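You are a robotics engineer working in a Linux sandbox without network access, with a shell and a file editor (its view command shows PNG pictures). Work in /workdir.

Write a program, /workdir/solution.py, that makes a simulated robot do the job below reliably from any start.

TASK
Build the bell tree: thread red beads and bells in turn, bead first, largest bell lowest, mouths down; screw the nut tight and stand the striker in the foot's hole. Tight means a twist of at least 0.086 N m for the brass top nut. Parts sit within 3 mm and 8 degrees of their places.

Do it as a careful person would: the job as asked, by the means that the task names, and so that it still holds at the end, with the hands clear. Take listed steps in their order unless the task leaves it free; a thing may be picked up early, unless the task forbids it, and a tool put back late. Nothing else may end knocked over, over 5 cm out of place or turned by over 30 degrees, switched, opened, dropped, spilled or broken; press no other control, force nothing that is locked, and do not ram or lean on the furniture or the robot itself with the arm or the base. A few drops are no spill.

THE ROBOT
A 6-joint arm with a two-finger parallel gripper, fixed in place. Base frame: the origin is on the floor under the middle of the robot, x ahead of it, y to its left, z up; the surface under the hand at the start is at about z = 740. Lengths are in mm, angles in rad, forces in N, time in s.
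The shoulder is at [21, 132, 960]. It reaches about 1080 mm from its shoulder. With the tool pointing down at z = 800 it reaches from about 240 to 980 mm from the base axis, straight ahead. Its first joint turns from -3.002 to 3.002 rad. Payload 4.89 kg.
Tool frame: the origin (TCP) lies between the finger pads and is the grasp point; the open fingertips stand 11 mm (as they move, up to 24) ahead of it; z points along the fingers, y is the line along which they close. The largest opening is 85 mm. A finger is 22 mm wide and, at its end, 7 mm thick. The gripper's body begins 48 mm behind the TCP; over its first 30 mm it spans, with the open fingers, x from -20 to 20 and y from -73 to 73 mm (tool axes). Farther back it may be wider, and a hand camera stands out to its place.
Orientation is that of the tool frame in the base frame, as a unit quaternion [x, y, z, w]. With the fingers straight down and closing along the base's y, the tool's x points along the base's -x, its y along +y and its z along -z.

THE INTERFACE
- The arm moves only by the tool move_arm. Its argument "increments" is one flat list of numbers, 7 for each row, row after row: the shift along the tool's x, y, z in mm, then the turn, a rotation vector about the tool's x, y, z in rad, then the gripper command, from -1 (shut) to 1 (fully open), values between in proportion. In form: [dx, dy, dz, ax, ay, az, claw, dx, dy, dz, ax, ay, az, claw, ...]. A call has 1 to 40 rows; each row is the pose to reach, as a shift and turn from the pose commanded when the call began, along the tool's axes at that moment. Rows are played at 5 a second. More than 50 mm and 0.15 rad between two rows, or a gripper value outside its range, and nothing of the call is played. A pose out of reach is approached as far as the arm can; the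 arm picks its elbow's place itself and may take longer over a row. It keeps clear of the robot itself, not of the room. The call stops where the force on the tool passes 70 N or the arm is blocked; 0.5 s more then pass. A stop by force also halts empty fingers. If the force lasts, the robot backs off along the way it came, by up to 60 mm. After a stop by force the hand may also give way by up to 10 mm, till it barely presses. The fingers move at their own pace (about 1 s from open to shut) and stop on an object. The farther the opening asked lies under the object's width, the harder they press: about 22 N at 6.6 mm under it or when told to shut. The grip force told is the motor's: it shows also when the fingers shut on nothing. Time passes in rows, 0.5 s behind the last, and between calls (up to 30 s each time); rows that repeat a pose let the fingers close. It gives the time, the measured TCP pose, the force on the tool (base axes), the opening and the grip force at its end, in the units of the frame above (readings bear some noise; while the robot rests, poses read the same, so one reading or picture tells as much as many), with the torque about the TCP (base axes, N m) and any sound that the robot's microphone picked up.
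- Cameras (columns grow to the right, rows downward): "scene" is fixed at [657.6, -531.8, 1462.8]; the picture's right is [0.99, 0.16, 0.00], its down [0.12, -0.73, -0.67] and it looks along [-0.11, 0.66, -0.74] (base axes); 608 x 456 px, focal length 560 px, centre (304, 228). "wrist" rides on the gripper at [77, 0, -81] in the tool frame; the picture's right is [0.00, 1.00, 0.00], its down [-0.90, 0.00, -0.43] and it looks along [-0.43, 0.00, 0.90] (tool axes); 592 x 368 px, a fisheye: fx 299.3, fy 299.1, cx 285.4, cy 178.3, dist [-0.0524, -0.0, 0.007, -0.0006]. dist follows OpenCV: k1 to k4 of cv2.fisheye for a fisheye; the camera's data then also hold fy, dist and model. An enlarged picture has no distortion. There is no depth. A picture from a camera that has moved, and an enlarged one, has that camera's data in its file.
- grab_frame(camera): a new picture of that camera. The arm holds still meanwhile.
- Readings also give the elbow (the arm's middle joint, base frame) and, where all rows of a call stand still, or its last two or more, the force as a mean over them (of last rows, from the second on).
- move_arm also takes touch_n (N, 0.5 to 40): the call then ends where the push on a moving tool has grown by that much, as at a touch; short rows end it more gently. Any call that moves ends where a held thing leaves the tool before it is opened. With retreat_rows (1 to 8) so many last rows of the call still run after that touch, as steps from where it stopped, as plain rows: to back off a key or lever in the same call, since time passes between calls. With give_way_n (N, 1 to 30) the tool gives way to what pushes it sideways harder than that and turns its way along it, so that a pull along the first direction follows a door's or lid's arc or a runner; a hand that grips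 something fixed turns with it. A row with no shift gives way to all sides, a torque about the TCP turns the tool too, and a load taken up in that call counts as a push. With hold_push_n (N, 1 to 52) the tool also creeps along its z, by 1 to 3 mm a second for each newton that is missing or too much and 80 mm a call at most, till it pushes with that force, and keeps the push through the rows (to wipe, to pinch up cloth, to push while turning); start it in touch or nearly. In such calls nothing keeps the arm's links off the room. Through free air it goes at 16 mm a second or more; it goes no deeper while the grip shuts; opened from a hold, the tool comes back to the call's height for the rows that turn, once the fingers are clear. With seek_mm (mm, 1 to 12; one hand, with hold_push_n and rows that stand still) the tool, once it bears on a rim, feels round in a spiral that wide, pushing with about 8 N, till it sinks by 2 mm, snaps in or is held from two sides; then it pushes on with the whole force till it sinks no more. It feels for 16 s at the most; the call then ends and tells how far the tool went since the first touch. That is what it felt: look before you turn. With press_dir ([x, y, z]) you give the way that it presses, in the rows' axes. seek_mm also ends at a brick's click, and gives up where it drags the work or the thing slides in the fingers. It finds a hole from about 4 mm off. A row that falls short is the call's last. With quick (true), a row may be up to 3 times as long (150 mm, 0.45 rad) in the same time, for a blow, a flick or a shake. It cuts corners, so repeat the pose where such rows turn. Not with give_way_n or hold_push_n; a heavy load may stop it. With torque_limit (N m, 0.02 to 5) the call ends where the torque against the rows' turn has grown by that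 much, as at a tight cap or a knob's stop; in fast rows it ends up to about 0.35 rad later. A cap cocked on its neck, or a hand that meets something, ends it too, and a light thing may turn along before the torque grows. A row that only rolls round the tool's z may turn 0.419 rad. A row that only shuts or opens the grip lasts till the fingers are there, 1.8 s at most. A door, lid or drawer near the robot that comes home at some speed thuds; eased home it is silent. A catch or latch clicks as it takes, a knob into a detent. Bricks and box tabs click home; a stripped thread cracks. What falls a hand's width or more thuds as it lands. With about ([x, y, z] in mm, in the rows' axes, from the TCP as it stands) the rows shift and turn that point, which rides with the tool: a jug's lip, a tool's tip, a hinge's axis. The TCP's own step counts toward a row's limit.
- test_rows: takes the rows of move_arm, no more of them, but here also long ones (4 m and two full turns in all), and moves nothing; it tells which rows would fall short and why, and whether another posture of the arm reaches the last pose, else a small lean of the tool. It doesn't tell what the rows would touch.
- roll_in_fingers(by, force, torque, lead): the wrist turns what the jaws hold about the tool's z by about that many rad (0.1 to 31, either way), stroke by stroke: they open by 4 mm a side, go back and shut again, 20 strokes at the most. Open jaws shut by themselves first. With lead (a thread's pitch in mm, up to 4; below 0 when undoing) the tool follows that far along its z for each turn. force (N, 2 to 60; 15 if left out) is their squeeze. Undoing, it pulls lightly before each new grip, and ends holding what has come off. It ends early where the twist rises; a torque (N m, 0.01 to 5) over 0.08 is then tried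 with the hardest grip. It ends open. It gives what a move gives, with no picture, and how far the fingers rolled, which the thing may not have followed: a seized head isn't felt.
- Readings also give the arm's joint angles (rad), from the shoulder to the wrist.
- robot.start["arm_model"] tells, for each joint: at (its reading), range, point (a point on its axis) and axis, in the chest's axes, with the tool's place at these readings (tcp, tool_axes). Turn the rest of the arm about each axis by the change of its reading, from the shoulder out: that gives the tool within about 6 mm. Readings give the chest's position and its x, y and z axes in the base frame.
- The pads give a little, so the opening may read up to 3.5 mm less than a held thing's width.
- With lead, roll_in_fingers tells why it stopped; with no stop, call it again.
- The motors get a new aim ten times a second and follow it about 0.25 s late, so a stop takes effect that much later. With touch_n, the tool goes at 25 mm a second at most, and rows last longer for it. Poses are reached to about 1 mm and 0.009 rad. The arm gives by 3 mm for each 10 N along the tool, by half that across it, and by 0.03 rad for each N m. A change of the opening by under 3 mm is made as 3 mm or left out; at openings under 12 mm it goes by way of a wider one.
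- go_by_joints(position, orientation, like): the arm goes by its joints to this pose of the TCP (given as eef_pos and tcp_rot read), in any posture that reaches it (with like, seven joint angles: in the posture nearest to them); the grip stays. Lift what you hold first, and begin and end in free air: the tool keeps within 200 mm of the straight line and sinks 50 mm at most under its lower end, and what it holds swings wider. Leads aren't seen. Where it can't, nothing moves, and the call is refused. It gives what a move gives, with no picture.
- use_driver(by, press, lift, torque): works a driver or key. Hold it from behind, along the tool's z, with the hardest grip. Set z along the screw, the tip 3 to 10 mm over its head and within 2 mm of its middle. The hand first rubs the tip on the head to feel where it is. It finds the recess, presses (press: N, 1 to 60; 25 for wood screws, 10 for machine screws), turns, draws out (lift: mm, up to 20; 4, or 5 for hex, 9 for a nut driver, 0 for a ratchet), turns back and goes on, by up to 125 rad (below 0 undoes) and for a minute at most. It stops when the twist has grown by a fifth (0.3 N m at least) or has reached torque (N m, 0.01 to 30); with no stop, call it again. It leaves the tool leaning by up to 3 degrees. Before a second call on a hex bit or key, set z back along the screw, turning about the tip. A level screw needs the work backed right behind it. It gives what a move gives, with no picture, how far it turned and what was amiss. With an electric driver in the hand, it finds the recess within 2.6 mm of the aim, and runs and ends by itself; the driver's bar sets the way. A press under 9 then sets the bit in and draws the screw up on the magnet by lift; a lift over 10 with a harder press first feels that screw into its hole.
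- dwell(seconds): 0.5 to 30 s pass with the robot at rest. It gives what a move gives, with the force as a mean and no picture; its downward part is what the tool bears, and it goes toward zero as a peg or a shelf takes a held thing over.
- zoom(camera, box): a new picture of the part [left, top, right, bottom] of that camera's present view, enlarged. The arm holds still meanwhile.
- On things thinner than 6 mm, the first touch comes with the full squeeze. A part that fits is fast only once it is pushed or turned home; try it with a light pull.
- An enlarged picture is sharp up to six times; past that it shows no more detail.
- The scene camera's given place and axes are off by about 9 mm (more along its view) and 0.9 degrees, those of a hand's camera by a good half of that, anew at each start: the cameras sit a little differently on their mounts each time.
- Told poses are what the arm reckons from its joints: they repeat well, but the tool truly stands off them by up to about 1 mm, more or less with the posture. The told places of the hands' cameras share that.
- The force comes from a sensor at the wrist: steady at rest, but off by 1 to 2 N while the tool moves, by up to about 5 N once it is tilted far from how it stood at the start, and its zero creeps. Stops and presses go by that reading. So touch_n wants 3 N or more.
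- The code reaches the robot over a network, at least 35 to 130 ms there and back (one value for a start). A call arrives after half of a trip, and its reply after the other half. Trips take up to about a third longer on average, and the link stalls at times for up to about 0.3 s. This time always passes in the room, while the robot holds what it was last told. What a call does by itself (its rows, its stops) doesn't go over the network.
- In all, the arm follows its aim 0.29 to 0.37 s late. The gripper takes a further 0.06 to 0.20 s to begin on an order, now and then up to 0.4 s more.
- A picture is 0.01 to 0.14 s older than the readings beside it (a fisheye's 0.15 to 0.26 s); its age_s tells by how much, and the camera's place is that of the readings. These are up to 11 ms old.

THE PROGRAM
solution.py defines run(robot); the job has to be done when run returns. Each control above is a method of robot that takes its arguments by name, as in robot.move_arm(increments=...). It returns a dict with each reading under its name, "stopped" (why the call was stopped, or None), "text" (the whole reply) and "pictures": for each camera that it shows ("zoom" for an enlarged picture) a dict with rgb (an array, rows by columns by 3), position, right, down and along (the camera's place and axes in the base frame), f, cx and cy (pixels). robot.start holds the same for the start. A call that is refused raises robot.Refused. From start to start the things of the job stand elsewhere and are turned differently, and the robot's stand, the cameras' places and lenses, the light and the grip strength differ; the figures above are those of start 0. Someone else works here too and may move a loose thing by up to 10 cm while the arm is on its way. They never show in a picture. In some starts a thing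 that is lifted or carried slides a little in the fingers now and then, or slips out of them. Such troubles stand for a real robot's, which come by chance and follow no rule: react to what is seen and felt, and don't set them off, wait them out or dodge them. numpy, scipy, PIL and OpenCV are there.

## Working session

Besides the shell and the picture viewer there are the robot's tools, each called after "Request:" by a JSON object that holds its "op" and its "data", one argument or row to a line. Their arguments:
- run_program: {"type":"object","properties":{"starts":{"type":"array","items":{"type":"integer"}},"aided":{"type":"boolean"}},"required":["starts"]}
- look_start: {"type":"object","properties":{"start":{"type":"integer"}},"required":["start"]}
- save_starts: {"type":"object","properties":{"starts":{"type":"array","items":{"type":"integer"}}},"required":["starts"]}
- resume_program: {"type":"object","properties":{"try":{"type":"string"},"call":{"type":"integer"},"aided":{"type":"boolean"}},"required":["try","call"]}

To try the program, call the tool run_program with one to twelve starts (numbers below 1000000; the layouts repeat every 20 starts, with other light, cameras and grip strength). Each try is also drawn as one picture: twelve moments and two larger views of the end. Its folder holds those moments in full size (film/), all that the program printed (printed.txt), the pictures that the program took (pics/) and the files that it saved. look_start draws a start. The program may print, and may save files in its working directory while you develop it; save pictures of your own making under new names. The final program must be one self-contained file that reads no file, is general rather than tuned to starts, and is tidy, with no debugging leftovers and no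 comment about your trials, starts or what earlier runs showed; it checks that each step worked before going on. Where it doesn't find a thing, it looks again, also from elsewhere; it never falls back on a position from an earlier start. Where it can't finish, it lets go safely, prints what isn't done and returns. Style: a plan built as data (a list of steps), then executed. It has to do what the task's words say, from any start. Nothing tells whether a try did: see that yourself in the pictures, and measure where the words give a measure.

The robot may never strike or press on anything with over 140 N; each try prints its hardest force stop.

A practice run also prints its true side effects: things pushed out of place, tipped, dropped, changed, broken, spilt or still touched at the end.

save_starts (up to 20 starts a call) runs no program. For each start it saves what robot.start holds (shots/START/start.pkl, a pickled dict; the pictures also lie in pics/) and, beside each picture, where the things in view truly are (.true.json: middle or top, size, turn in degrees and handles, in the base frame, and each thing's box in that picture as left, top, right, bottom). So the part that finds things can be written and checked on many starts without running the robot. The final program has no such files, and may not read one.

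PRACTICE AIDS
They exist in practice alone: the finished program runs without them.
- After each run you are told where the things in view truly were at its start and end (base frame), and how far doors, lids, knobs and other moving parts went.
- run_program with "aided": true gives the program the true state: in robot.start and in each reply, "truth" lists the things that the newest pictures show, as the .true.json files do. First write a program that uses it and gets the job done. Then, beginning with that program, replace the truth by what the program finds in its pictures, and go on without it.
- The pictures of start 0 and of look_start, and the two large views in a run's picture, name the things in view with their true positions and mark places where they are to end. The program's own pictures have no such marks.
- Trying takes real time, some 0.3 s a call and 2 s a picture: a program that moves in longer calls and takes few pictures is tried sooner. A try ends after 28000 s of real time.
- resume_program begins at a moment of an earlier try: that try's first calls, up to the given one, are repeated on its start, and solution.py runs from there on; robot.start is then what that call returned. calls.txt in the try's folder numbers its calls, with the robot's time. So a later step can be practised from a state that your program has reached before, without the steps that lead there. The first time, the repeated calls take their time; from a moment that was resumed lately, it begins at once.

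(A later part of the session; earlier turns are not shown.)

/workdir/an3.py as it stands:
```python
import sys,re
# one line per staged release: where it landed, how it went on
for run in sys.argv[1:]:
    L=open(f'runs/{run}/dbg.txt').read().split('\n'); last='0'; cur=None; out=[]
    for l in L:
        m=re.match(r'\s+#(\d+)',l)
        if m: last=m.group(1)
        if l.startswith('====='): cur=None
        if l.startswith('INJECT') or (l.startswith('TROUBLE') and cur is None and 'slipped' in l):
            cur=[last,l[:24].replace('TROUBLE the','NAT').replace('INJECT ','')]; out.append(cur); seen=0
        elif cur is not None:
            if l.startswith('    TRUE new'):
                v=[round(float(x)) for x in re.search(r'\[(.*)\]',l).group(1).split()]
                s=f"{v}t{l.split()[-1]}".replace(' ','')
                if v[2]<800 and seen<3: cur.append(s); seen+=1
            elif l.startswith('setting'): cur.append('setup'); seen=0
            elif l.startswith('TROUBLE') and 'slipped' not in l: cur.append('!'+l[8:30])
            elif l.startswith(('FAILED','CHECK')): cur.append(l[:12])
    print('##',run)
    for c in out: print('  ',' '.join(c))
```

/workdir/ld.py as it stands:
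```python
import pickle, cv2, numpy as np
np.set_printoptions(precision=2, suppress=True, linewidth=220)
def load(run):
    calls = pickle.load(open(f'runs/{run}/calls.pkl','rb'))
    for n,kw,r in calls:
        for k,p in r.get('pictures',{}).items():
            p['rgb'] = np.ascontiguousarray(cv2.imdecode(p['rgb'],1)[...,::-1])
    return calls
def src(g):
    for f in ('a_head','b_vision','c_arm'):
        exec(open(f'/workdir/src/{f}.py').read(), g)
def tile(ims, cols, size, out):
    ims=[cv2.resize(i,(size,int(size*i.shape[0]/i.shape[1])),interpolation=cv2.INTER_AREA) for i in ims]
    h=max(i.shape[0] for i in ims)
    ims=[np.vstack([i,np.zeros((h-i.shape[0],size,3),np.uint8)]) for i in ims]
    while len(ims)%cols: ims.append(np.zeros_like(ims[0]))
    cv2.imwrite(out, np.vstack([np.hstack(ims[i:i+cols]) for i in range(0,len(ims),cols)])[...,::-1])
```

Request:
{"op": "run_program", "data": {
  "starts": [63,64,66,69,70,73,74,75],
  "aided": true
}}

```text
start 63: the program ran to its end; ended at 1204 s after 791 calls; force stops 0; side effects: none; picture: runs/025_start63/film.png
truly, at the start (base frame, mm): bell tree stand middle [676.0, -2.0, 838.0], turned -90.0 degrees; red spacer bead middle [698.0, -125.0, 768.0], turned -90.0 degrees; largest chime bell middle [735.0, 246.0, 768.0], turned -95.0 degrees; red spacer bead middle [698.0, -190.0, 768.0], turned -90.0 degrees; large chime bell middle [815.0, 148.0, 768.0], turned -95.0 degrees; red spacer bead middle [698.0, -255.0, 768.0], turned -90.0 degrees; broad chime bell middle [639.0, 164.0, 768.0], turned -95.0 degrees; red spacer bead middle [633.0, -125.0, 768.0], turned -90.0 degrees; narrow chime bell middle [823.0, 237.0, 768.0], turned -95.0 degrees; red spacer bead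 middle [633.0, -190.0, 768.0], turned -90.0 degrees; little chime bell middle [648.0, 254.0, 768.0], turned -95.0 degrees; red spacer bead middle [633.0, -255.0, 768.0], turned -90.0 degrees; smallest chime bell middle [727.0, 156.0, 768.0], turned -95.0 degrees; wooden striker middle [766.0, -235.0, 791.0], turned -90.0 degrees; brass top nut middle [766.0, -145.0, 767.0], turned -90.0 degrees; bead board middle [698.0, -190.0, 752.0], turned -90.0 degrees
truly, at the end (base frame, mm): bell tree stand middle [676.0, -2.0, 838.0], turned -90.0 degrees; largest chime bell middle [676.0, -2.0, 783.0], turned -99.0 degrees; large chime bell middle [676.0, -2.0, 810.0], turned -101.0 degrees; broad chime bell middle [676.0, -2.0, 837.0], turned -163.0 degrees; narrow chime bell middle [676.0, -2.0, 864.0], turned -99.0 degrees; little chime bell middle [675.0, -2.0, 891.0], turned -98.0 degrees; smallest chime bell middle [675.0, -2.0, 917.0], turned -51.0 degrees; wooden striker middle [676.0, -52.0, 794.0], turned -135.0 degrees; brass top nut middle [676.0, -2.0, 936.0], turned 69.0 degrees; bead board middle [698.0, -190.0, 752.0], turned -90.0 degrees; bell board middle [731.0, 201.0, 749.0], turned -95.0 degrees
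While trying to thread the broad bell: the fingers met something.
While trying to screw the nut tight: the fingers didn't close on the nut.
built

start 64: the program ran to its end; ended at 1099 s after 717 calls; force stops 0; side effects: none; picture: runs/025_start64/film.png
truly, at the start (base frame, mm): bell tree stand middle [636.0, 113.0, 838.0], turned -84.0 degrees; red spacer bead middle [603.0, -33.0, 768.0], turned -95.0 degrees; largest chime bell middle [593.0, 349.0, 768.0], turned -94.0 degrees; red spacer bead middle [597.0, -98.0, 768.0], turned -95.0 degrees; large chime bell middle [676.0, 254.0, 768.0], turned -94.0 degrees; red spacer bead middle [592.0, -162.0, 768.0], turned -95.0 degrees; broad chime bell middle [500.0, 264.0, 768.0], turned -94.0 degrees; red spacer bead middle [538.0, -27.0, 768.0], turned -95.0 degrees; narrow chime bell middle [681.0, 343.0, 768.0], turned -94.0 degrees; red spacer bead middle [532.0, -92.0, 768.0], turned -95.0 degrees; little chime bell middle [505.0, 354.0, 768.0], turned -94.0 degrees; red spacer bead middle [527.0, -157.0, 768.0], turned -95.0 degrees; smallest chime bell middle [588.0, 259.0, 768.0], turned -94.0 degrees; wooden striker middle [661.0, -148.0, 791.0], turned -95.0 degrees; brass top nut middle [669.0, -58.0, 767.0], turned -95.0 degrees; bell board middle [591.0, 304.0, 749.0], turned -94.0 degrees
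truly, at the end (base frame, mm): bell tree stand middle [635.0, 112.0, 838.0], turned -84.0 degrees; largest chime bell middle [636.0, 112.0, 783.0], turned -84.0 degrees; large chime bell middle [635.0, 113.0, 810.0], turned -75.0 degrees; broad chime bell middle [635.0, 113.0, 837.0], turned -75.0 degrees; narrow chime bell middle [635.0, 112.0, 864.0], turned -90.0 degrees; little chime bell middle [635.0, 112.0, 891.0], turned -94.0 degrees; smallest chime bell middle [635.0, 112.0, 917.0], turned -94.0 degrees; wooden striker middle [640.0, 63.0, 794.0], turned -72.0 degrees; brass top nut middle [635.0, 112.0, 936.0], turned -133.0 degrees; bead board middle [597.0, -98.0, 752.0], turned -95.0 degrees; bell board middle [591.0, 304.0, 749.0], turned -94.0 degrees
While trying to thread the bead: the fingers met something.
While trying to thread the bead: the fingers met something.
built

start 66: the program ran to its end; ended at 999 s after 641 calls; force stops 0; side effects: none; picture: runs/025_start66/film.png
truly, at the start (base frame, mm): bell tree stand middle [704.0, 58.0, 838.0], turned -85.0 degrees; red spacer bead middle [691.0, -79.0, 768.0], turned -89.0 degrees; largest chime bell middle [720.0, 300.0, 768.0], turned -85.0 degrees; red spacer bead middle [692.0, -144.0, 768.0], turned -89.0 degrees; large chime bell middle [815.0, 217.0, 768.0], turned -85.0 degrees; red spacer bead middle [693.0, -209.0, 768.0], turned -89.0 degrees; broad chime bell middle [640.0, 202.0, 768.0], turned -85.0 degrees; red spacer bead middle [626.0, -80.0, 768.0], turned -89.0 degrees; narrow chime bell middle [807.0, 307.0, 768.0], turned -85.0 degrees; red spacer bead middle [627.0, -145.0, 768.0], turned -89.0 degrees; little chime bell middle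 [632.0, 292.0, 768.0], turned -85.0 degrees; red spacer bead middle [628.0, -210.0, 768.0], turned -89.0 degrees; smallest chime bell middle [727.0, 210.0, 768.0], turned -85.0 degrees; wooden striker middle [761.0, -188.0, 791.0], turned -89.0 degrees; brass top nut middle [759.0, -98.0, 767.0], turned -89.0 degrees; bell board middle [724.0, 255.0, 749.0], turned -85.0 degrees
truly, at the end (base frame, mm): bell tree stand middle [704.0, 58.0, 838.0], turned -86.0 degrees; largest chime bell middle [704.0, 58.0, 783.0], turned -87.0 degrees; large chime bell middle [704.0, 58.0, 810.0], turned -87.0 degrees; broad chime bell middle [704.0, 57.0, 837.0], turned -52.0 degrees; narrow chime bell middle [704.0, 58.0, 864.0], turned -87.0 degrees; little chime bell middle [704.0, 57.0, 891.0], turned -89.0 degrees; smallest chime bell middle [703.0, 58.0, 917.0], turned -136.0 degrees; wooden striker middle [708.0, 8.0, 794.0], turned -129.0 degrees; brass top nut middle [704.0, 58.0, 936.0], turned -140.0 degrees; bead board middle [692.0, -144.0, 752.0], turned -89.0 degrees; bell board middle [724.0, 255.0, 749.0], turned -85.0 degrees
built

start 69: the program ran to its end; ended at 1104 s after 776 calls; force stops 0; side effects: none; picture: runs/025_start69/film.png
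truly, at the start (base frame, mm): bell tree stand middle [763.0, 4.0, 838.0], turned -83.0 degrees; red spacer bead middle [739.0, -137.0, 768.0], turned -86.0 degrees; largest chime bell middle [740.0, 246.0, 768.0], turned -91.0 degrees; red spacer bead middle [743.0, -202.0, 768.0], turned -86.0 degrees; large chime bell middle [827.0, 155.0, 768.0], turned -91.0 degrees; red spacer bead middle [748.0, -267.0, 768.0], turned -86.0 degrees; broad chime bell middle [651.0, 158.0, 768.0], turned -91.0 degrees; red spacer bead middle [674.0, -142.0, 768.0], turned -86.0 degrees; narrow chime bell middle [828.0, 245.0, 768.0], turned -91.0 degrees; red spacer bead middle [678.0, -207.0, 768.0], turned -86.0 degrees; little chime bell middle [652.0, 248.0, 768.0], turned -91.0 degrees; red spacer bead middle [683.0, -271.0, 768.0], turned -86.0 degrees; smallest chime bell middle [739.0, 156.0, 768.0], turned -91.0 degrees; wooden striker middle [814.0, -243.0, 791.0], turned -86.0 degrees; brass top nut middle [808.0, -153.0, 767.0], turned -86.0 degrees; bead board middle [743.0, -202.0, 752.0], turned -86.0 degrees
truly, at the end (base frame, mm): bell tree stand middle [763.0, 4.0, 838.0], turned -83.0 degrees; largest chime bell middle [763.0, 5.0, 783.0], turned -114.0 degrees; large chime bell middle [763.0, 4.0, 810.0], turned -94.0 degrees; broad chime bell middle [762.0, 4.0, 837.0], turned -98.0 degrees; narrow chime bell middle [763.0, 4.0, 864.0], turned -64.0 degrees; little chime bell middle [763.0, 4.0, 891.0], turned -104.0 degrees; smallest chime bell middle [763.0, 4.0, 917.0], turned 149.0 degrees; wooden striker middle [769.0, -46.0, 794.0], turned 55.0 degrees; brass top nut middle [763.0, 4.0, 936.0], turned -112.0 degrees; bell board middle [740.0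, 201.0, 749.0], turned -91.0 degrees; bead board middle [743.0, -202.0, 752.0], turned -86.0 degrees
truly, parts that move: large keepsake box lid turns from 0 (shut) to 102 (open) degrees: 102 at the start, 102 to 102 on the way, 102 at the end
built

start 70: the program ran to its end; ended at 788 s after 626 calls; force stops 0; side effects: none; picture: runs/025_start70/film.png
truly, at the start (base frame, mm): bell tree stand middle [633.0, -38.0, 838.0], turned -89.0 degrees; red spacer bead middle [609.0, -178.0, 768.0], turned -96.0 degrees; largest chime bell middle [616.0, 197.0, 768.0], turned -89.0 degrees; red spacer bead middle [602.0, -243.0, 768.0], turned -96.0 degrees; large chime bell middle [705.0, 108.0, 768.0], turned -89.0 degrees; red spacer bead middle [596.0, -308.0, 768.0], turned -96.0 degrees; broad chime bell middle [529.0, 106.0, 768.0], turned -89.0 degrees; red spacer bead middle [544.0, -172.0, 768.0], turned -96.0 degrees; narrow chime bell middle [704.0, 198.0, 768.0], turned -89.0 degrees; red spacer bead middle [538.0, -237.0, 768.0], turned -96.0 degrees; little chime bell middle [528.0, 196.0, 768.0], turned -89.0 degrees; red spacer bead middle [532.0, -301.0, 768.0], turned -96.0 degrees; smallest chime bell middle [617.0, 107.0, 768.0], turned -89.0 degrees; wooden striker middle [666.0, -294.0, 791.0], turned -96.0 degrees; brass top nut middle [674.0, -205.0, 767.0], turned -96.0 degrees; bead board middle [602.0, -243.0, 752.0], turned -96.0 degrees
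truly, at the end (base frame, mm): bell tree stand middle [633.0, -38.0, 838.0], turned -89.0 degrees; largest chime bell middle [634.0, -37.0, 783.0], turned -85.0 degrees; large chime bell middle [633.0, -38.0, 810.0], turned -89.0 degrees; broad chime bell middle [633.0, -37.0, 837.0], turned -82.0 degrees; red spacer bead middle [633.0, -37.0, 910.0], turned -78.0 degrees; narrow chime bell middle [633.0, -37.0, 864.0], turned -86.0 degrees; little chime bell middle [633.0, -38.0, 890.0], turned -89.0 degrees; smallest chime bell middle [736.0, -194.0, 752.0], turned 138.0 degrees; wooden striker middle [666.0, -294.0, 791.0], turned -96.0 degrees; brass top nut middle [674.0, -205.0, 767.0], turned -96.0 degrees; bead board middle [602.0, -243.0, 752.0], turned -96.0 degrees; bell board middle [616.0, 152.0, 749.0], turned -89.0 degrees
truly, parts that move: large keepsake box lid turns from 0 (shut) to 102 (open) degrees: 102 at the start, 102 to 102 on the way, 102 at the end
While trying to thread the bead: the bead isn't seen upright in the fingers.
While trying to thread the smallest bell: the fingers met something.
While trying to thread the smallest bell: the fingers met something.
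While trying to thread the smallest bell: the fingers met something.
While trying to thread the smallest bell: the fingers met something.
While trying to thread the smallest bell: the fingers met something.
FAILED thread the smallest bell

start 73: the program ran to its end; ended at 1114 s after 736 calls; force stops 0; side effects: none; picture: runs/025_start73/film.png
truly, at the start (base frame, mm): bell tree stand middle [650.0, 65.0, 838.0], turned -91.0 degrees; red spacer bead middle [648.0, -75.0, 768.0], turned -90.0 degrees; largest chime bell middle [668.0, 308.0, 768.0], turned -84.0 degrees; red spacer bead middle [648.0, -140.0, 768.0], turned -90.0 degrees; large chime bell middle [766.0, 229.0, 768.0], turned -84.0 degrees; red spacer bead middle [648.0, -205.0, 768.0], turned -90.0 degrees; broad chime bell middle [591.0, 209.0, 768.0], turned -84.0 degrees; red spacer bead middle [583.0, -75.0, 768.0], turned -90.0 degrees; narrow chime bell middle [755.0, 318.0, 768.0], turned -84.0 degrees; red spacer bead middle [583.0, -140.0, 768.0], turned -90.0 degrees; little chime bell middle [581.0, 299.0, 768.0], turned -84.0 degrees; red spacer bead middle [583.0, -205.0, 768.0], turned -90.0 degrees; smallest chime bell middle [678.0, 219.0, 768.0], turned -84.0 degrees; wooden striker middle [716.0, -185.0, 791.0], turned -90.0 degrees; brass top nut middle [716.0, -95.0, 767.0], turned -90.0 degrees; bead board middle [648.0, -140.0, 752.0], turned -90.0 degrees
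truly, at the end (base frame, mm): bell tree stand middle [650.0, 65.0, 838.0], turned -91.0 degrees; largest chime bell middle [650.0, 65.0, 783.0], turned -47.0 degrees; large chime bell middle [650.0, 65.0, 810.0], turned -49.0 degrees; broad chime bell middle [650.0, 65.0, 837.0], turned -84.0 degrees; narrow chime bell middle [650.0, 65.0, 864.0], turned -91.0 degrees; little chime bell middle [650.0, 65.0, 891.0], turned -82.0 degrees; smallest chime bell middle [650.0, 65.0, 917.0], turned -49.0 degrees; wooden striker middle [649.0, 15.0, 794.0], turned 16.0 degrees; brass top nut middle [650.0, 65.0, 936.0], turned -165.0 degrees; bead board middle [648.0, -139.0, 752.0], turned -90.0 degrees; bell board middle [673.0, 264.0, 749.0], turned -84.0 degrees
truly, parts that move: large keepsake box lid turns from 0 (shut) to 102 (open) degrees: 102 at the start, 102 to 102 on the way, 102 at the end
built

start 74: the program ran to its end; ended at 1066 s after 702 calls; force stops 0; side effects: none; picture: runs/025_start74/film.png
truly, at the start (base frame, mm): bell tree stand middle [691.0, 97.0, 838.0], turned -87.0 degrees; red spacer bead middle [695.0, -38.0, 768.0], turned -92.0 degrees; largest chime bell middle [719.0, 344.0, 768.0], turned -92.0 degrees; red spacer bead middle [692.0, -103.0, 768.0], turned -92.0 degrees; large chime bell middle [804.0, 251.0, 768.0], turned -92.0 degrees; red spacer bead middle [690.0, -168.0, 768.0], turned -92.0 degrees; broad chime bell middle [628.0, 258.0, 768.0], turned -92.0 degrees; red spacer bead middle [630.0, -36.0, 768.0], turned -92.0 degrees; narrow chime bell middle [807.0, 341.0, 768.0], turned -92.0 degrees; red spacer bead middle [627.0, -101.0, 768.0], turned -92.0 degrees; little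 chime bell middle [632.0, 348.0, 768.0], turned -92.0 degrees; red spacer bead middle [625.0, -166.0, 768.0], turned -92.0 degrees; smallest chime bell middle [716.0, 254.0, 768.0], turned -92.0 degrees; wooden striker middle [759.0, -151.0, 791.0], turned -92.0 degrees; brass top nut middle [762.0, -61.0, 767.0], turned -92.0 degrees; bell board middle [718.0, 299.0, 749.0], turned -92.0 degrees
truly, at the end (base frame, mm): bell tree stand middle [691.0, 97.0, 838.0], turned -87.0 degrees; largest chime bell middle [690.0, 97.0, 783.0], turned -96.0 degrees; large chime bell middle [690.0, 97.0, 810.0], turned -89.0 degrees; broad chime bell middle [690.0, 97.0, 837.0], turned -90.0 degrees; narrow chime bell middle [691.0, 96.0, 864.0], turned -92.0 degrees; little chime bell middle [690.0, 97.0, 891.0], turned -94.0 degrees; smallest chime bell middle [690.0, 97.0, 917.0], turned -95.0 degrees; wooden striker middle [694.0, 47.0, 794.0], turned -7.0 degrees; brass top nut middle [691.0, 97.0, 936.0], turned 64.0 degrees; bead board middle [692.0, -103.0, 752.0], turned -92.0 degrees; bell board middle [718.0, 299.0, 749.0], turned -92.0 degrees
truly, parts that move: large keepsake box lid turns from 0 (shut) to 102 (open) degrees: 102 at the start, 102 to 102 on the way, 102 at the end
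While trying to screw the nut tight: the fingers didn't close on the nut.
built

start 75: the program ran to its end; ended at 1259 s after 827 calls; force stops 0; side effects: none; picture: runs/025_start75/film.png
truly, at the start (base frame, mm): bell tree stand middle [760.0, 11.0, 838.0], turned -83.0 degrees; red spacer bead middle [741.0, -143.0, 768.0], turned -90.0 degrees; largest chime bell middle [758.0, 250.0, 768.0], turned -90.0 degrees; red spacer bead middle [741.0, -208.0, 768.0], turned -90.0 degrees; large chime bell middle [846.0, 160.0, 768.0], turned -90.0 degrees; red spacer bead middle [741.0, -273.0, 768.0], turned -90.0 degrees; broad chime bell middle [670.0, 160.0, 768.0], turned -90.0 degrees; red spacer bead middle [676.0, -143.0, 768.0], turned -90.0 degrees; narrow chime bell middle [846.0, 250.0, 768.0], turned -90.0 degrees; red spacer bead middle [676.0, -208.0, 768.0], turned -90.0 degrees; little chime bell middle [670.0, 250.0, 768.0], turned -90.0 degrees; red spacer bead middle [676.0, -273.0, 768.0], turned -90.0 degrees; smallest chime bell middle [758.0, 160.0, 768.0], turned -90.0 degrees; wooden striker middle [809.0, -253.0, 791.0], turned -90.0 degrees; brass top nut middle [809.0, -163.0, 767.0], turned -90.0 degrees; bell board middle [758.0, 205.0, 749.0], turned -90.0 degrees
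truly, at the end (base frame, mm): bell tree stand middle [760.0, 11.0, 838.0], turned -83.0 degrees; largest chime bell middle [760.0, 11.0, 783.0], turned -90.0 degrees; red spacer bead middle [740.0, -208.0, 768.0], turned -90.0 degrees; large chime bell middle [753.0, 248.0, 768.0], turned 62.0 degrees; red spacer bead middle [740.0, -273.0, 768.0], turned -90.0 degrees; broad chime bell middle [670.0, 160.0, 768.0], turned -90.0 degrees; red spacer bead middle [760.0, 11.0, 803.0], turned -70.0 degrees; narrow chime bell middle [846.0, 250.0, 768.0], turned -90.0 degrees; red spacer bead middle [675.0, -207.0, 768.0], turned -90.0 degrees; little chime bell middle [670.0, 250.0, 768.0], turned -90.0 degrees; red spacer bead middle [675.0, -272.0, 768.0], turned -90.0 degrees; smallest chime bell middle [758.0, 160.0, 768.0], turned -90.0 degrees; wooden striker middle [808.0, -253.0, 791.0], turned -90.0 degrees; brass top nut middle [809.0, -163.0, 767.0], turned -90.0 degrees; bell board middle [758.0, 205.0, 749.0], turned -90.0 degrees; blue printed napkin middle [590.0, 602.0, 756.0], its own corners [[493.0, 528.0, 741.0], [495.0, 621.0, 741.0], [658.0, 611.0, 740.0], [612.0, 522.0, 753.0]], 26% lying open
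While trying to thread the large bell: the large bell doesn't stay upright.
While trying to thread the large bell: the large bell doesn't stay upright.
While trying to thread the large bell: the large bell doesn't stay upright.
FAILED thread the large bell
```

```bash
cd /workdir && python3 an3.py 025_start63 025_start64 025_start66 025_start69 025_start70 025_start73 025_start74 025_start75
```

```text
## 025_start63
   205 broad bell [711,-20,784]t127 !the fingers met someth [781,4,752]t3 [782,12,750]t0
   475 smallest bell [834,56,752]t128 [830,36,752]t128 [828,39,752]t128 setup [650,262,768]t0
   574 nut [818,23,750]t90 [814,13,750]t90 [833,2,750]t90 !the fingers didn't clo setup [631,168,767]t0
   732 striker [892,-321,747]t86 [782,-331,747]t86 [676,-52,794]t0
## 025_start64
   147 large bell [674,229,768]t0
   230 broad bell [536,234,768]t0
   285 bead [559,28,749]t90
   596 nut [669,-39,767]t0
   660 striker [632,-41,765]t86 [640,63,794]t0
## 025_start66
   205 broad bell
   401 smallest bell [1016,177,752]t6 [1018,177,750]t0 setup [720,299,768]t0
   534 striker [716,-136,765]t86 setup [638,204,765]t86 [708,8,794]t0
## 025_start69
   91 largest bell [781,51,776]t0 [763,5,783]t0
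   232 broad bell [691,112,768]t0
   320 narrow bell
   374 bead [790,-268,769]t123 [805,-351,749]t90 [804,-356,749]t90
   447 little bell [656,162,768]t0
   530 bead [816,73,750]t0
   596 smallest bell [850,-26,750]t0
   669 nut [803,-108,767]t0
   729 striker [769,-46,794]t0
## 025_start70
   195 large bell [697,81,768]t0
   489 smallest bell [791,-170,754]t103 [751,-203,752]t128 [740,-200,752]t128 !the fingers met someth !the fingers met someth !the fingers met someth !the fingers met someth !the fingers met someth FAILED
## 025_start73
   90 largest bell [672,222,775]t14 [650,65,783]t0
   176 large bell
   313 narrow bell [702,314,768]t0 [657,309,768]t0
   405 little bell [607,247,768]t0
   487 smallest bell
   541 nut [788,-41,749]t130 setup [593,215,767]t0
   629 striker [733,-285,789]t154 [766,-318,747]t86 setup [590,212,765]t86 [649,15,794]t0
## 025_start74
   59 bead [691,97,776]t0
   115 largest bell [715,335,768]t0 [690,97,783]t0
   310 narrow bell [732,134,776]t0
   499 nut [971,-378,750]t90 [968,-374,750]t90 [879,-509,754]t0 setup [723,344,768]t90 [724,353,767]t90 !the fingers didn't clo setup [633,345,767]t0
## 025_start75
   117 bead
   176 large bell [854,10,750]t180 setup [756,247,768]t180 setup [824,327,771]t63 [791,371,750]t179 setup [758,241,768]t180 setup [758,252,768]t180 setup setup setup [760,246,768]t180 !the large bell doesn't setup setup [761,252,768]t180 setup setup [763,248,768]t180 setup !the large bell doesn't setup setup setup [753,249,768]t180 setup [756,250,770]t160 [754,253,768]t180 setup setup setup setup setup !the large bell doesn't FAILED
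```

```bash
cd /workdir && cat an2.py; grep -v '^      #' runs/025_start75/dbg.txt | awk '/thread the large bell/{f=1} f' | grep -v 'TRUE held' | cut -c1-200 | head -90
```

```text
import sys,re
for run in sys.argv[1:]:
    print('#####',run); on=False; last=''; prev=None
    for l in open(f'runs/{run}/dbg.txt').read().split('\n'):
        m=re.match(r'\s+#(\d+)',l)
        if m: last=m.group(1)
        if l.startswith('====='): on=False; step=l
        if l.startswith('INJECT') or (l.startswith('TROUBLE') and not on): on=True; print(step)
        if not on: continue
        if l.startswith('      #'):
            if '!!' not in l or 'roll_' in l: continue
            l=re.sub(r'; the commanded.*','',l.strip()).replace('the force on the tool changed by as much as was asked','touch')
            l=re.sub(r' Mz.*!!',' ',l)
        elif l.startswith('    TRUE held'):
            continue
        elif l.startswith(('track','  look','  held','  width','seated?','survey','  ok fed','hole')): continue
        elif l.startswith('  pose'):
            l='  pose '+str([round(float(x),2) for x in re.findall(r'-?\d+\.?\d*(?:e-?\d+)?',l.replace('float64',''))])
            if l==prev: continue
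            prev=l
        print(last,l.replace('array','').replace('np.float64','')[:150])
===== thread the large bell
  pose (np.float64(0.0), np.float64(0.0), np.float64(6.0), np.float64(22.0))
survey [846.93 160.82 758.28] [('large bell', [847.0, 161.0, 758.0], 0.13)]
  look large bell [846.8  161.18 758.28] 0.13
  pose (np.float64(0.0), np.float64(0.0), np.float64(6.0), np.float64(22.0))
  look large bell [846.63 161.16 758.28] 0.13
  look large bell [846.56 161.17 758.28] 0.13
  width 51.2
track [-0.43  0.36  0.  ] 739
  held [-0.05  0.   22.92] free (array([ 0.13,  1.28, 23.11]), 0.014566390056167736) flat [ 0.26  1.32 22.93]
  held (array([ 0.26,  1.32, 22.93]), 0.043355113563180114)
INJECT large bell
    TRUE new large chime bell [854.  10. 750.] tilt 180
grip doubtful 63.2 0.1
TROUBLE the large bell slipped out of the fingers
survey [759.8   10.7  758.28] [('largest bell', [850.0, 10.0, 758.0], 0.83)]
track [ 0.29 -0.15  0.  ] 694
seated? large bell (np.float64(-19.510690655095914), 0.3906667848949614)
  pose (np.float64(-0.6000000000000001), np.float64(0.0), np.float64(6.0), np.float64(21.825335614909676))
survey [846.56 161.17 758.28] []
not there large bell 115
survey [846.56 161.17 758.28] [('narrow bell', [847.0, 251.0, 758.0], 0.18), ('smallest bell', [759.0, 161.0, 758.0], 0.1)]
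examined large bell 4 (array([854.21,  10.31, 751.6 ]), array([ 0.04, -0.01, -1.  ]), np.float64(741.3805324055926), 0.26533720764761665)
  pose (np.float64(0.5), np.float64(0.6000000000000001), np.float64(2.0354795475899436), np.float64(-55.6205415116739))
  width 52.5
setting upright -2.57 [ 0.54 -0.    0.84]
  pose (np.float64(1.2000000000000002), np.float64(0.10000000000000009), np.float64(6.0), np.float64(-7.35494511861941))
set down [759.75 254.38 793.45] [758.55 251.17 758.28] 0.1
    TRUE new large chime bell [756. 247. 768.] tilt 180
  pose (np.float64(0.0), np.float64(0.0), np.float64(6.0), np.float64(22.0))
survey [758.55 251.17 758.28] [('largest bell', [763.0, 247.0, 758.0], 0.55)]
  look large bell [762.93 244.09 758.28] 2.33
  pose (np.float64(0.0), np.float64(0.0), np.float64(6.0), np.float64(22.0))
  look largest bell [763.48 247.42 758.28] 0.78
not it largest bell [763.48 247.42 758.28] 0.78
examined large bell 4 (array([756.45, 247.92, 768.91]), array([ 0.02, -0.01, -1.  ]), np.float64(758.7998404731063), 0.15679528248897043)
  pose (np.float64(1.2000000000000002), np.float64(0.9), np.float64(6.0), np.float64(-42.642905618444445))
  width 52.5
setting upright -2.23 [ 0.79 -0.    0.61]
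  pose (np.float64(1.6), np.float64(0.10000000000000009), np.float64(6.0), np.float64(-7.565943898204306))
set down [758.27 257.78 796.44] [758.55 251.17 758.28] 0.1
    TRUE new large chime bell [824. 327. 771.] tilt 63
grip doubtful 30.5 1.1
    TRUE new large chime bell [791. 371. 750.] tilt 179
TROUBLE the large bell slipped out of the fingers
survey [753.2  239.2  758.28] [('broad bell', [671.0, 161.0, 758.0], 0.15), ('little bell', [671.0, 251.0, 758.0], 0.11), ('narrow bell', [847.0, 251.0, 758.0], 0.23), ('smallest bell', [759.0, 161.0,
track [0.09 0.03 0.  ] 697
seated? large bell (np.float64(-19.417735705160453), 0.4630780252989149)
survey [709.53 167.77 758.28] [('broad bell', [671.0, 161.0, 758.0], 0.11), ('little bell', [671.0, 251.0, 758.0], 0.14), ('smallest bell', [759.0, 161.0, 758.0], 0.18)]
survey [789.6  338.28 758.28] [('large bell', [791.0, 372.0, 758.0], 1.02), ('narrow bell', [847.0, 251.0, 758.0], 0.2)]
examined large bell 4 (array([791.84, 371.86, 751.6 ]), array([ 0.02, -0.  , -1.  ]), np.float64(741.5068437780369), 0.1865357570236238)
  pose (np.float64(-1.7000000000000002), np.float64(-1.1), np.float64(6.0), np.float64(-46.73787631470888))
  width 51.5
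setting upright 2.05 [-0.89  0.    0.46]
  pose (np.float64(-1.5), np.float64(-0.30000000000000004), np.float64(6.0), np.float64(-7.867031422922819))
set down [758.16 255.86 796.34] [758.55 251.17 758.28] -0.3
    TRUE new large chime bell [758. 241. 768.] tilt 180
  pose (np.float64(0.0), np.float64(0.0), np.float64(6.0), np.float64(22.0))
survey [758.55 251.17 758.28] [('largest bell', [766.0, 240.0, 758.0], 0.57)]
  look large bell [764.86 237.33 758.28] 2.25
  pose (np.float64(0.0), np.float64(0.0), np.float64(6.0), np.float64(22.0))
  look largest bell [765.85 240.5  758.28] 0.85
not it largest bell [765.85 240.5  758.28] 0.85
examined large bell 4 (array([758.78, 241.68, 769.32]), array([ 0.02, -0.  , -1.  ]), np.float64(759.2231598047352), 0.12492472655257833)
  pose (np.float64(0.30000000000000027), np.float64(0.9), np.float64(6.0), np.float64(-42.75878724963663))
  width 52.5
setting upright -2.25 [ 0.78 -0.    0.63]
  pose (np.float64(0.30000000000000027), np.float64(0.9), np.float64(6.0), np.float64(-8.057284672135722))
set down [748.87 248.03 786.19] [758.55 251.17 758.28] 0.9
    TRUE new large chime bell [758. 252. 768.] tilt 180
  pose (np.float64(0.0), np.float64(0.0), np.float64(6.0), np.float64(22.0))
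survey [758.55 251.17 758.28] [('largest bell', [766.0, 252.0, 758.0], 0.58)]
  look large bell [764.   251.07 758.28] 2.2
  pose (np.float64(0.0), np.float64(0.0), np.float64(6.0), np.float64(22.0))
  look largest bell [766.49 252.12 758.28] 0.74
not it largest bell [766.49 252.12 758.28] 0.74
examined large bell 4 (array([759.44, 252.25, 768.3 ]), array([ 0.02,  0.01, -1.  ]), np.float64(758.1638299468179), 0.16100061161912707)
  pose (np.float64(-0.6000000000000001), np.float64(0.9), np.float64(6.0), np.float64(-42.93477488169927))
  width 52.0
setting upright -2.25 [0.78 0.   0.63]
  pose (np.float64(-0.6000000000000001), np.float64(0.9), np.float64(6.0), np.float64(-8.018414495286764))
set down [750.48 256.54 786.08] [758.55 251.17 758.28] 0.9
  pose (np.float64(0.0), np.float64(0.0), np.float64(6.0), np.float64(22.0))
survey [758.55 251.17 758.28] [('largest bell', [766.0, 251.0, 758.0], 0.57)]
  look large bell [764.91 248.37 758.28] 2.29
  pose (np.float64(0.0), np.float64(0.0), np.float64(6.0), np.float64(22.0))
  look largest bell [766.41 251.16 758.28] 0.79
not it largest bell [766.41 251.16 758.28] 0.79
examined large bell 4 (array([759.45, 251.35, 768.65]), array([ 0.02, -0.01, -1.  ]), np.float64(758.5329470270811), 0.14366053302659976)
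  pose (np.float64(0.30000000000000027), np.float64(0.9), np.float64(6.0), np.float64(-42.6801681539418))
```

```bash
cd /workdir && python3 an2.py 025_start70 | cut -c1-190 | awk '/smallest bell/{f=1} f' | head -70; python3 an2.py 025_start64 | cut -c1-190 | awk '/INJECT bead/{f=1} f' | head -40
```

```text
===== thread the smallest bell
489 INJECT smallest bell
490 #490 move_ 619.8 [660.4, -41.6, 985.1] F [0.4, -0.4, 0.6]  heard: thud
490     TRUE new smallest chime bell [ 791. -170.  754.] tilt 103
490 grip doubtful 42.6 0.2
491     TRUE new smallest chime bell [ 751. -203.  752.] tilt 128
491 TROUBLE the smallest bell slipped out of the fingers
492     TRUE new smallest chime bell [ 740. -200.  752.] tilt 128
493     TRUE new smallest chime bell [ 737. -196.  752.] tilt 128
501   pose [-0.6, 0.0, 6.0, 21.83]
505 not there smallest bell 115
524 examined smallest bell 4 (([ 734.69, -195.91,  751.74]), ([ 0.72,  0.33, -0.62]), (740.1324342167339), 0.3735810025445994)
524   pose [-2.65, 0.7, 6.0, -14.28]
528 #528 move_ 670.0 [736.6, -195.6, 780.5] F [-0.3, -1.5, 2.6]  stopped in row 10: touch
528 TROUBLE the fingers met something
550 examined smallest bell 4 (([ 734.43, -195.82,  751.83]), ([ 0.7 ,  0.35, -0.62]), (740.2607811480725), 0.37079694738368185)
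550   pose [-0.9, 0.0, 6.0, -75.61]
553 #553 move_ 702.5 [732.5, -193.1, 779.6] F [0.7, -0.7, 1.3]  stopped in row 10: touch
553 TROUBLE the fingers met something
573 examined smallest bell 4 (([ 734.48, -195.82,  751.56]), ([ 0.71,  0.35, -0.61]), (739.9464693733203), 0.3714167967018441)
573   pose [-0.9, 0.0, 6.0, -75.58]
576 #576 move_ 729.0 [737.0, -199.8, 779.4] F [1.0, -1.1, 2.0]  stopped in row 10: touch
576 TROUBLE the fingers met something
596 examined smallest bell 4 (([ 734.74, -195.92,  751.35]), ([ 0.71,  0.34, -0.62]), (739.7651297030194), 0.3353138361528768)
596   pose [-1.5, 0.0, 6.0, -76.85]
599 #599 move_ 757.2 [734.9, -191.9, 779.8] F [1.1, -0.9, 1.8]  stopped in row 9: touch
599 TROUBLE the fingers met something
619 examined smallest bell 4 (([ 734.89, -195.96,  750.21]), ([ 0.7 ,  0.33, -0.63]), (738.6058092657257), 0.3674498358272397)
619   pose [-1.5, 0.0, 6.0, -76.9]
622 #622 move_ 785.9 [735.6, -199.8, 779.7] F [0.6, -0.5, 2.5]  stopped in row 10: touch
622 TROUBLE the fingers met something
626 FAILED
626 
285 INJECT bead
286 #286 move_ 362.4 [663.0, 117.0, 984.7] F [-0.2, -0.4, 0.9]  heard: thud
286     TRUE new red spacer bead [559.  28. 749.] tilt 90
286 grip doubtful 29.6 0.0
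287 TROUBLE the bead slipped out of the fingers
297   pose [-0.6, 0.0, 6.0, 21.83]
301 not there bead 115
304   pose [0.0, 0.0, 6.0, 22.0]
327     TRUE new red spacer bead [635. 112. 857.] tilt 0
331   ok seated bead ((1.106091357450623), 0.20940184791651364)
===== thread the bead
433 TROUBLE the fingers met something
455 examined bead 4 (([558.22,  27.43, 748.57]), ([-0.7 ,  0.71,  0.02]), (739.4654300271934), 0.28556924503531333)
455   pose [0.6, 0.0, 6.0, -73.18]
459 #459 move_ 583.6 [555.6, 24.1, 780.3] F [-0.3, 0.6, 2.7]  stopped in row 9: touch
459 TROUBLE the fingers met something
479 examined bead 4 (([558.37,  27.18, 747.91]), ([-0.7 ,  0.71,  0.03]), (738.7908747247624), 0.274285709504009)
485 setting upright 0.11 [-0.    1.   -0.02]
485   pose [2.1, 0.1, 6.0, -11.64]
485 set down [593.06 347.39 783.97] [592.35 348.23 757.78] 0.1
490 #490 move_ 625.7 [593.6, 347.1, 784.1] F [0.2, -0.8, 1.4]  stopped in row 17: touch
491     TRUE new red spacer bead [596. 345. 767.] tilt 90
491   pose [0.0, 0.0, 6.0, 22.0]
498 not it bead [593.45 342.57 757.78] 1.24
511 examined bead 4 (([595.09, 343.94, 767.07]), ([-0.77, -0.64,  0.01]), (758.0148276038599), 0.10117912826112901)
511   pose [-2.62, -0.9, 6.0, 0.73]
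518 setting upright 0.66 [-0.61 -0.   -0.79]
518   pose [-2.1, 0.66, 6.0, 5.55]
518 set down [598.08 363.55 785.36] [592.35 348.23 757.78] 0.66
524 #524 move_ 689.4 [598.3, 363.9, 786.8] F [0.3, 0.9, -0.1]  stopped in row 16: touch
525     TRUE new red spacer bead [592. 349. 768.] tilt 180
525   pose [0.0, 0.0, 6.0, 22.0]
550     TRUE new red spacer bead [635. 112. 910.] tilt 180
554   ok seated bead ((0.4110199144570288), 0.15512648238600135)
===== screw the nut tight
596 INJECT nut
597 #597 move_ 778.2 [667.2, -14.6, 985.1] F [0.1, -0.5, -0.1]  heard: thud
597     TRUE new brass top nut [669. -39. 767.] tilt 0
597 grip doubtful 30.4 0.0
598 TROUBLE the nut slipped out of the fingers
```

```bash
cd /workdir && cat t4.py; grep -n "isn't seen upright" -B22 runs/025_start70/dbg.txt | cut -c1-220 | tail -30
```

```text
import sys
from ld import *
calls=load(sys.argv[1]); a,b=int(sys.argv[2]),int(sys.argv[3])
ims=[]
for i in range(a,b+1):
    for k,p in calls[i][2].get('pictures',{}).items():
        if calls[i][0] in('zoom','grab_frame'):
            im=p['rgb'].copy(); cv2.putText(im,str(i),(10,50),0,1.6,(255,0,255),3); ims.append(im)
tile(ims,int(sys.argv[4]) if len(sys.argv)>4 else 5,300,'m.png')
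83-    TRUE held red spacer bead [ -1.63   1.11 -18.6 ] tilt 40
84-track [-0.04 -0.23  0.  ] 953
85-      #64 zoom
86-    TRUE held red spacer bead [ -1.63   1.11 -18.6 ] tilt 40
87-  held [ 0.26  0.   25.82] free None flat None
88-  held None
89-      #65 move_ 78.4 [680.4, -42.6, 983.8] F [-0.2, 0.1, 0.4] Mz 0.02 w 15.2 32.0  
90-    TRUE held red spacer bead [ -1.56   0.71 -19.2 ] tilt 40
91-      #66 dwell 79.4 [680.3, -42.8, 984.0] F [-0.2, 0.0, 0.7] Mz 0.02 w 14.8 33.0 {'seconds': 0.5} 
92-    TRUE held red spacer bead [ -1.64   0.91 -19.  ] tilt 40
93-      #67 zoom
94-    TRUE held red spacer bead [ -1.64   0.91 -19.  ] tilt 40
95-  held [ 0.26  0.   25.82] free None flat None
96-  held None
97-      #68 move_ 80.4 [701.2, -43.5, 984.2] F [-0.1, -0.3, 0.1] Mz 0.0 w 14.8 32.5  
98-    TRUE held red spacer bead [ -1.76   0.62 -18.8 ] tilt 40
99-      #69 dwell 81.5 [701.1, -43.6, 984.3] F [-0.1, -0.1, 0.2] Mz 0.0 w 14.8 32.2 {'seconds': 0.5} 
100-    TRUE held red spacer bead [ -0.86   0.66 -18.7 ] tilt 40
101-      #70 zoom
102-    TRUE held red spacer bead [ -0.86   0.66 -18.7 ] tilt 40
103-  held [ 0.26  0.   25.82] free None flat None
104-  held None
105:TROUBLE the bead isn't seen upright in the fingers
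```

```bash
cd /workdir && sed -n 48,135p runs/025_start70/dbg.txt | cut -c1-200; python3 t4.py 025_start70 50 76 5
```

```text
      #43 grab_frame
      #44 move_ 58.1 [583.7, -250.9, 1024.4] F [0.4, 0.0, 0.2] Mz 0.02 w 85.1 0.0  
      #45 dwell 59.2 [583.8, -250.4, 1024.5] F [0.1, 0.5, 0.2] Mz 0.02 w 85.1 0.0 {'seconds': 0.5} 
      #46 zoom
survey [ 583.15 -250.16  757.48] [('bead', [542.0, -173.0, 757.0], 0.33), ('bead', [530.0, -303.0, 757.0], 0.31), ('bead', [536.0, -238.0, 757.0], 0.39), ('bead', [594.0, -309.0, 757.0], 0.43), ('bead
  pose (np.float64(0.0), np.float64(0.0), np.float64(6.0), np.float64(22.0))
      #47 move_ 61.3 [542.3, -173.0, 898.3] F [0.5, 0.3, 0.4] Mz 0.03 w 44.1 0.2  
      #48 dwell 62.4 [542.3, -173.2, 898.4] F [0.3, 0.3, 0.4] Mz 0.03 w 44.1 0.0 {'seconds': 0.5} 
      #49 zoom
survey [ 542.01 -173.03  757.48] [('bead', [536.0, -238.0, 757.0], 0.23), ('bead', [542.0, -173.0, 757.0], 0.25), ('bead', [607.0, -180.0, 757.0], 0.27)]
  look bead [ 542.34 -173.46  757.48] 0.25
  pose (np.float64(0.0), np.float64(0.0), np.float64(6.0), np.float64(22.0))
      #50 move_ 64.0 [542.9, -173.4, 833.9] F [0.3, 0.0, 0.2] Mz 0.03 w 38.0 0.0  
      #51 dwell 65.0 [542.9, -173.4, 833.8] F [0.3, 0.1, 0.7] Mz 0.02 w 38.0 0.1 {'seconds': 0.5} 
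      #52 zoom
  look bead [ 542.32 -173.49  757.48] 0.15
      #53 move_ 66.2 [542.8, -173.3, 808.1] F [0.5, 0.0, 0.2] Mz 0.02 w 38.0 0.0  
      #54 dwell 67.2 [542.7, -173.2, 808.1] F [0.5, 0.3, 0.2] Mz 0.01 w 38.0 0.0 {'seconds': 0.5} 
      #55 zoom
  look bead [ 542.24 -173.48  757.48] 0.14
      #56 move_ 69.1 [542.5, -173.5, 783.2] F [-0.3, -0.1, 1.1] Mz 0.02 w 38.0 0.1 {'touch_n': 5} 
      #57 move_ 71.0 [542.5, -173.5, 783.3] F [-0.3, 0.0, 0.8] Mz 0.01 w 17.9 38.7  
    TRUE held red spacer bead [-1.46  0.6  25.3 ] tilt 0
  width 17.9
      #58 move_ 72.1 [542.7, -173.5, 803.6] F [0.4, 0.2, -0.4] Mz 0.0 w 17.9 38.6  
    TRUE held red spacer bead [-1.26  0.59 25.6 ] tilt 0
      #59 move_ 73.2 [542.2, -174.0, 876.5] F [0.4, 0.0, -0.2] Mz 0.01 w 17.1 35.1  
    TRUE held red spacer bead [-1.7   1.12 21.5 ] tilt 0
      #60 move_ 74.5 [559.1, -152.9, 984.4] F [0.0, 0.1, 0.1] Mz -0.01 w 14.8 32.5  
    TRUE held red spacer bead [ -1.83   1.03 -18.6 ] tilt 40
      #61 move_ 76.0 [661.5, -40.6, 984.4] F [-0.4, 0.5, 0.0] Mz 0.02 w 14.8 32.4  
    TRUE held red spacer bead [ -1.46   0.64 -18.6 ] tilt 40
      #62 dwell 77.0 [661.3, -41.0, 984.4] F [0.1, 0.1, 0.4] Mz 0.02 w 15.2 32.7 {'seconds': 0.5} 
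    TRUE held red spacer bead [ -1.63   1.11 -18.6 ] tilt 40
      #63 zoom
    TRUE held red spacer bead [ -1.63   1.11 -18.6 ] tilt 40
track [-0.04 -0.23  0.  ] 953
      #64 zoom
    TRUE held red spacer bead [ -1.63   1.11 -18.6 ] tilt 40
  held [ 0.26  0.   25.82] free None flat None
  held None
      #65 move_ 78.4 [680.4, -42.6, 983.8] F [-0.2, 0.1, 0.4] Mz 0.02 w 15.2 32.0  
    TRUE held red spacer bead [ -1.56   0.71 -19.2 ] tilt 40
      #66 dwell 79.4 [680.3, -42.8, 984.0] F [-0.2, 0.0, 0.7] Mz 0.02 w 14.8 33.0 {'seconds': 0.5} 
    TRUE held red spacer bead [ -1.64   0.91 -19.  ] tilt 40
      #67 zoom
    TRUE held red spacer bead [ -1.64   0.91 -19.  ] tilt 40
  held [ 0.26  0.   25.82] free None flat None
  held None
      #68 move_ 80.4 [701.2, -43.5, 984.2] F [-0.1, -0.3, 0.1] Mz 0.0 w 14.8 32.5  
    TRUE held red spacer bead [ -1.76   0.62 -18.8 ] tilt 40
      #69 dwell 81.5 [701.1, -43.6, 984.3] F [-0.1, -0.1, 0.2] Mz 0.0 w 14.8 32.2 {'seconds': 0.5} 
    TRUE held red spacer bead [ -0.86   0.66 -18.7 ] tilt 40
      #70 zoom
    TRUE held red spacer bead [ -0.86   0.66 -18.7 ] tilt 40
  held [ 0.26  0.   25.82] free None flat None
  held None
TROUBLE the bead isn't seen upright in the fingers
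      #71 grab_frame
    TRUE held red spacer bead [ -0.86   0.66 -18.7 ] tilt 40
      #72 grab_frame
    TRUE held red spacer bead [ -0.86   0.66 -18.7 ] tilt 40
      #73 move_ 83.4 [566.4, -154.4, 984.8] F [-0.1, 0.1, 0.3] Mz 0.0 w 14.8 32.4  
    TRUE held red spacer bead [ -1.63   0.51 -19.2 ] tilt 40
      #74 move_ 84.7 [542.7, -174.1, 877.0] F [0.1, 0.2, 0.3] Mz 0.01 w 14.8 32.3  
    TRUE held red spacer bead [ -1.35   0.19 -19.  ] tilt 40
      #75 move_ 85.8 [542.6, -173.8, 814.0] F [0.0, 0.1, 0.4] Mz 0.01 w 14.8 32.6  
    TRUE held red spacer bead [ -1.4   0.9 -19. ] tilt 40
      #76 move_ 88.7 [542.6, -173.7, 787.5] F [0.3, 0.2, 1.6] Mz 0.0 w 14.8 32.1 {'touch_n': 5} !! stopped in row 11: the force on the tool changed by as much as was asked; the commanded pose now lies
    TRUE held red spacer bead [ -1.4   0.8 -18.5] tilt 40
      #77 move_ 90.4 [542.6, -173.8, 787.5] F [0.2, 0.0, 0.7] Mz 0.0 w 30.4 0.1  
    TRUE new red spacer bead [ 549. -178.  770.] tilt 44
      #78 move_ 91.7 [542.4, -173.9, 876.8] F [0.2, 0.0, 0.4] Mz 0.0 w 30.4 0.0  
    TRUE new red spacer bead [ 554. -184.  767.] tilt 90
      #79 move_ 93.0 [548.5, -142.2, 984.3] F [-0.1, -0.1, 0.6] Mz 0.01 w 85.1 0.0  
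      #80 move_ 94.3 [571.4, -34.8, 984.5] F [-0.3, 0.3, 0.1] Mz 0.01 w 85.1 0.1  
      #81 dwell 95.3 [571.3, -35.2, 984.5] F [-0.4, -0.1, 0.2] Mz 0.01 w 85.1 0.0 {'seconds': 0.5} 
      #82 zoom
track [0.04 0.3  0.  ] 917
seated? bead None
  pose (np.float64(0.0), np.float64(0.0), np.float64(6.0), np.float64(22.0))
      #83 move_ 97.4 [604.7, -169.2, 984.1] F [-0.3, 0.4, -0.1] Mz 0.0 w 44.1 0.0  
      #84 move_ 98.7 [607.3, -180.0, 898.7] F [-0.1, -0.1, 0.5] Mz 0.01 w 44.1 0.0  
      #85 dwell 99.8 [607.3, -180.0, 898.7] F [-0.2, 0.1, 0.6] Mz 0.0 w 44.1 0.1 {'seconds': 0.5} 
      #86 zoom
survey [ 607.17 -179.65  757.48] [('bead', [553.0, -185.0, 757.0], 2.1), ('bead', [601.0, -244.0, 757.0], 0.17), ('bead', [607.0, -180.0, 757.0], 0.23), ('nut', [674.0, -206.0, 757.0], 0.23)]
  look bead [ 607.19 -179.77  757.48] 0.23
  pose (np.float64(0.0), np.float64(0.0), np.float64(6.0), np.float64(22.0))
```

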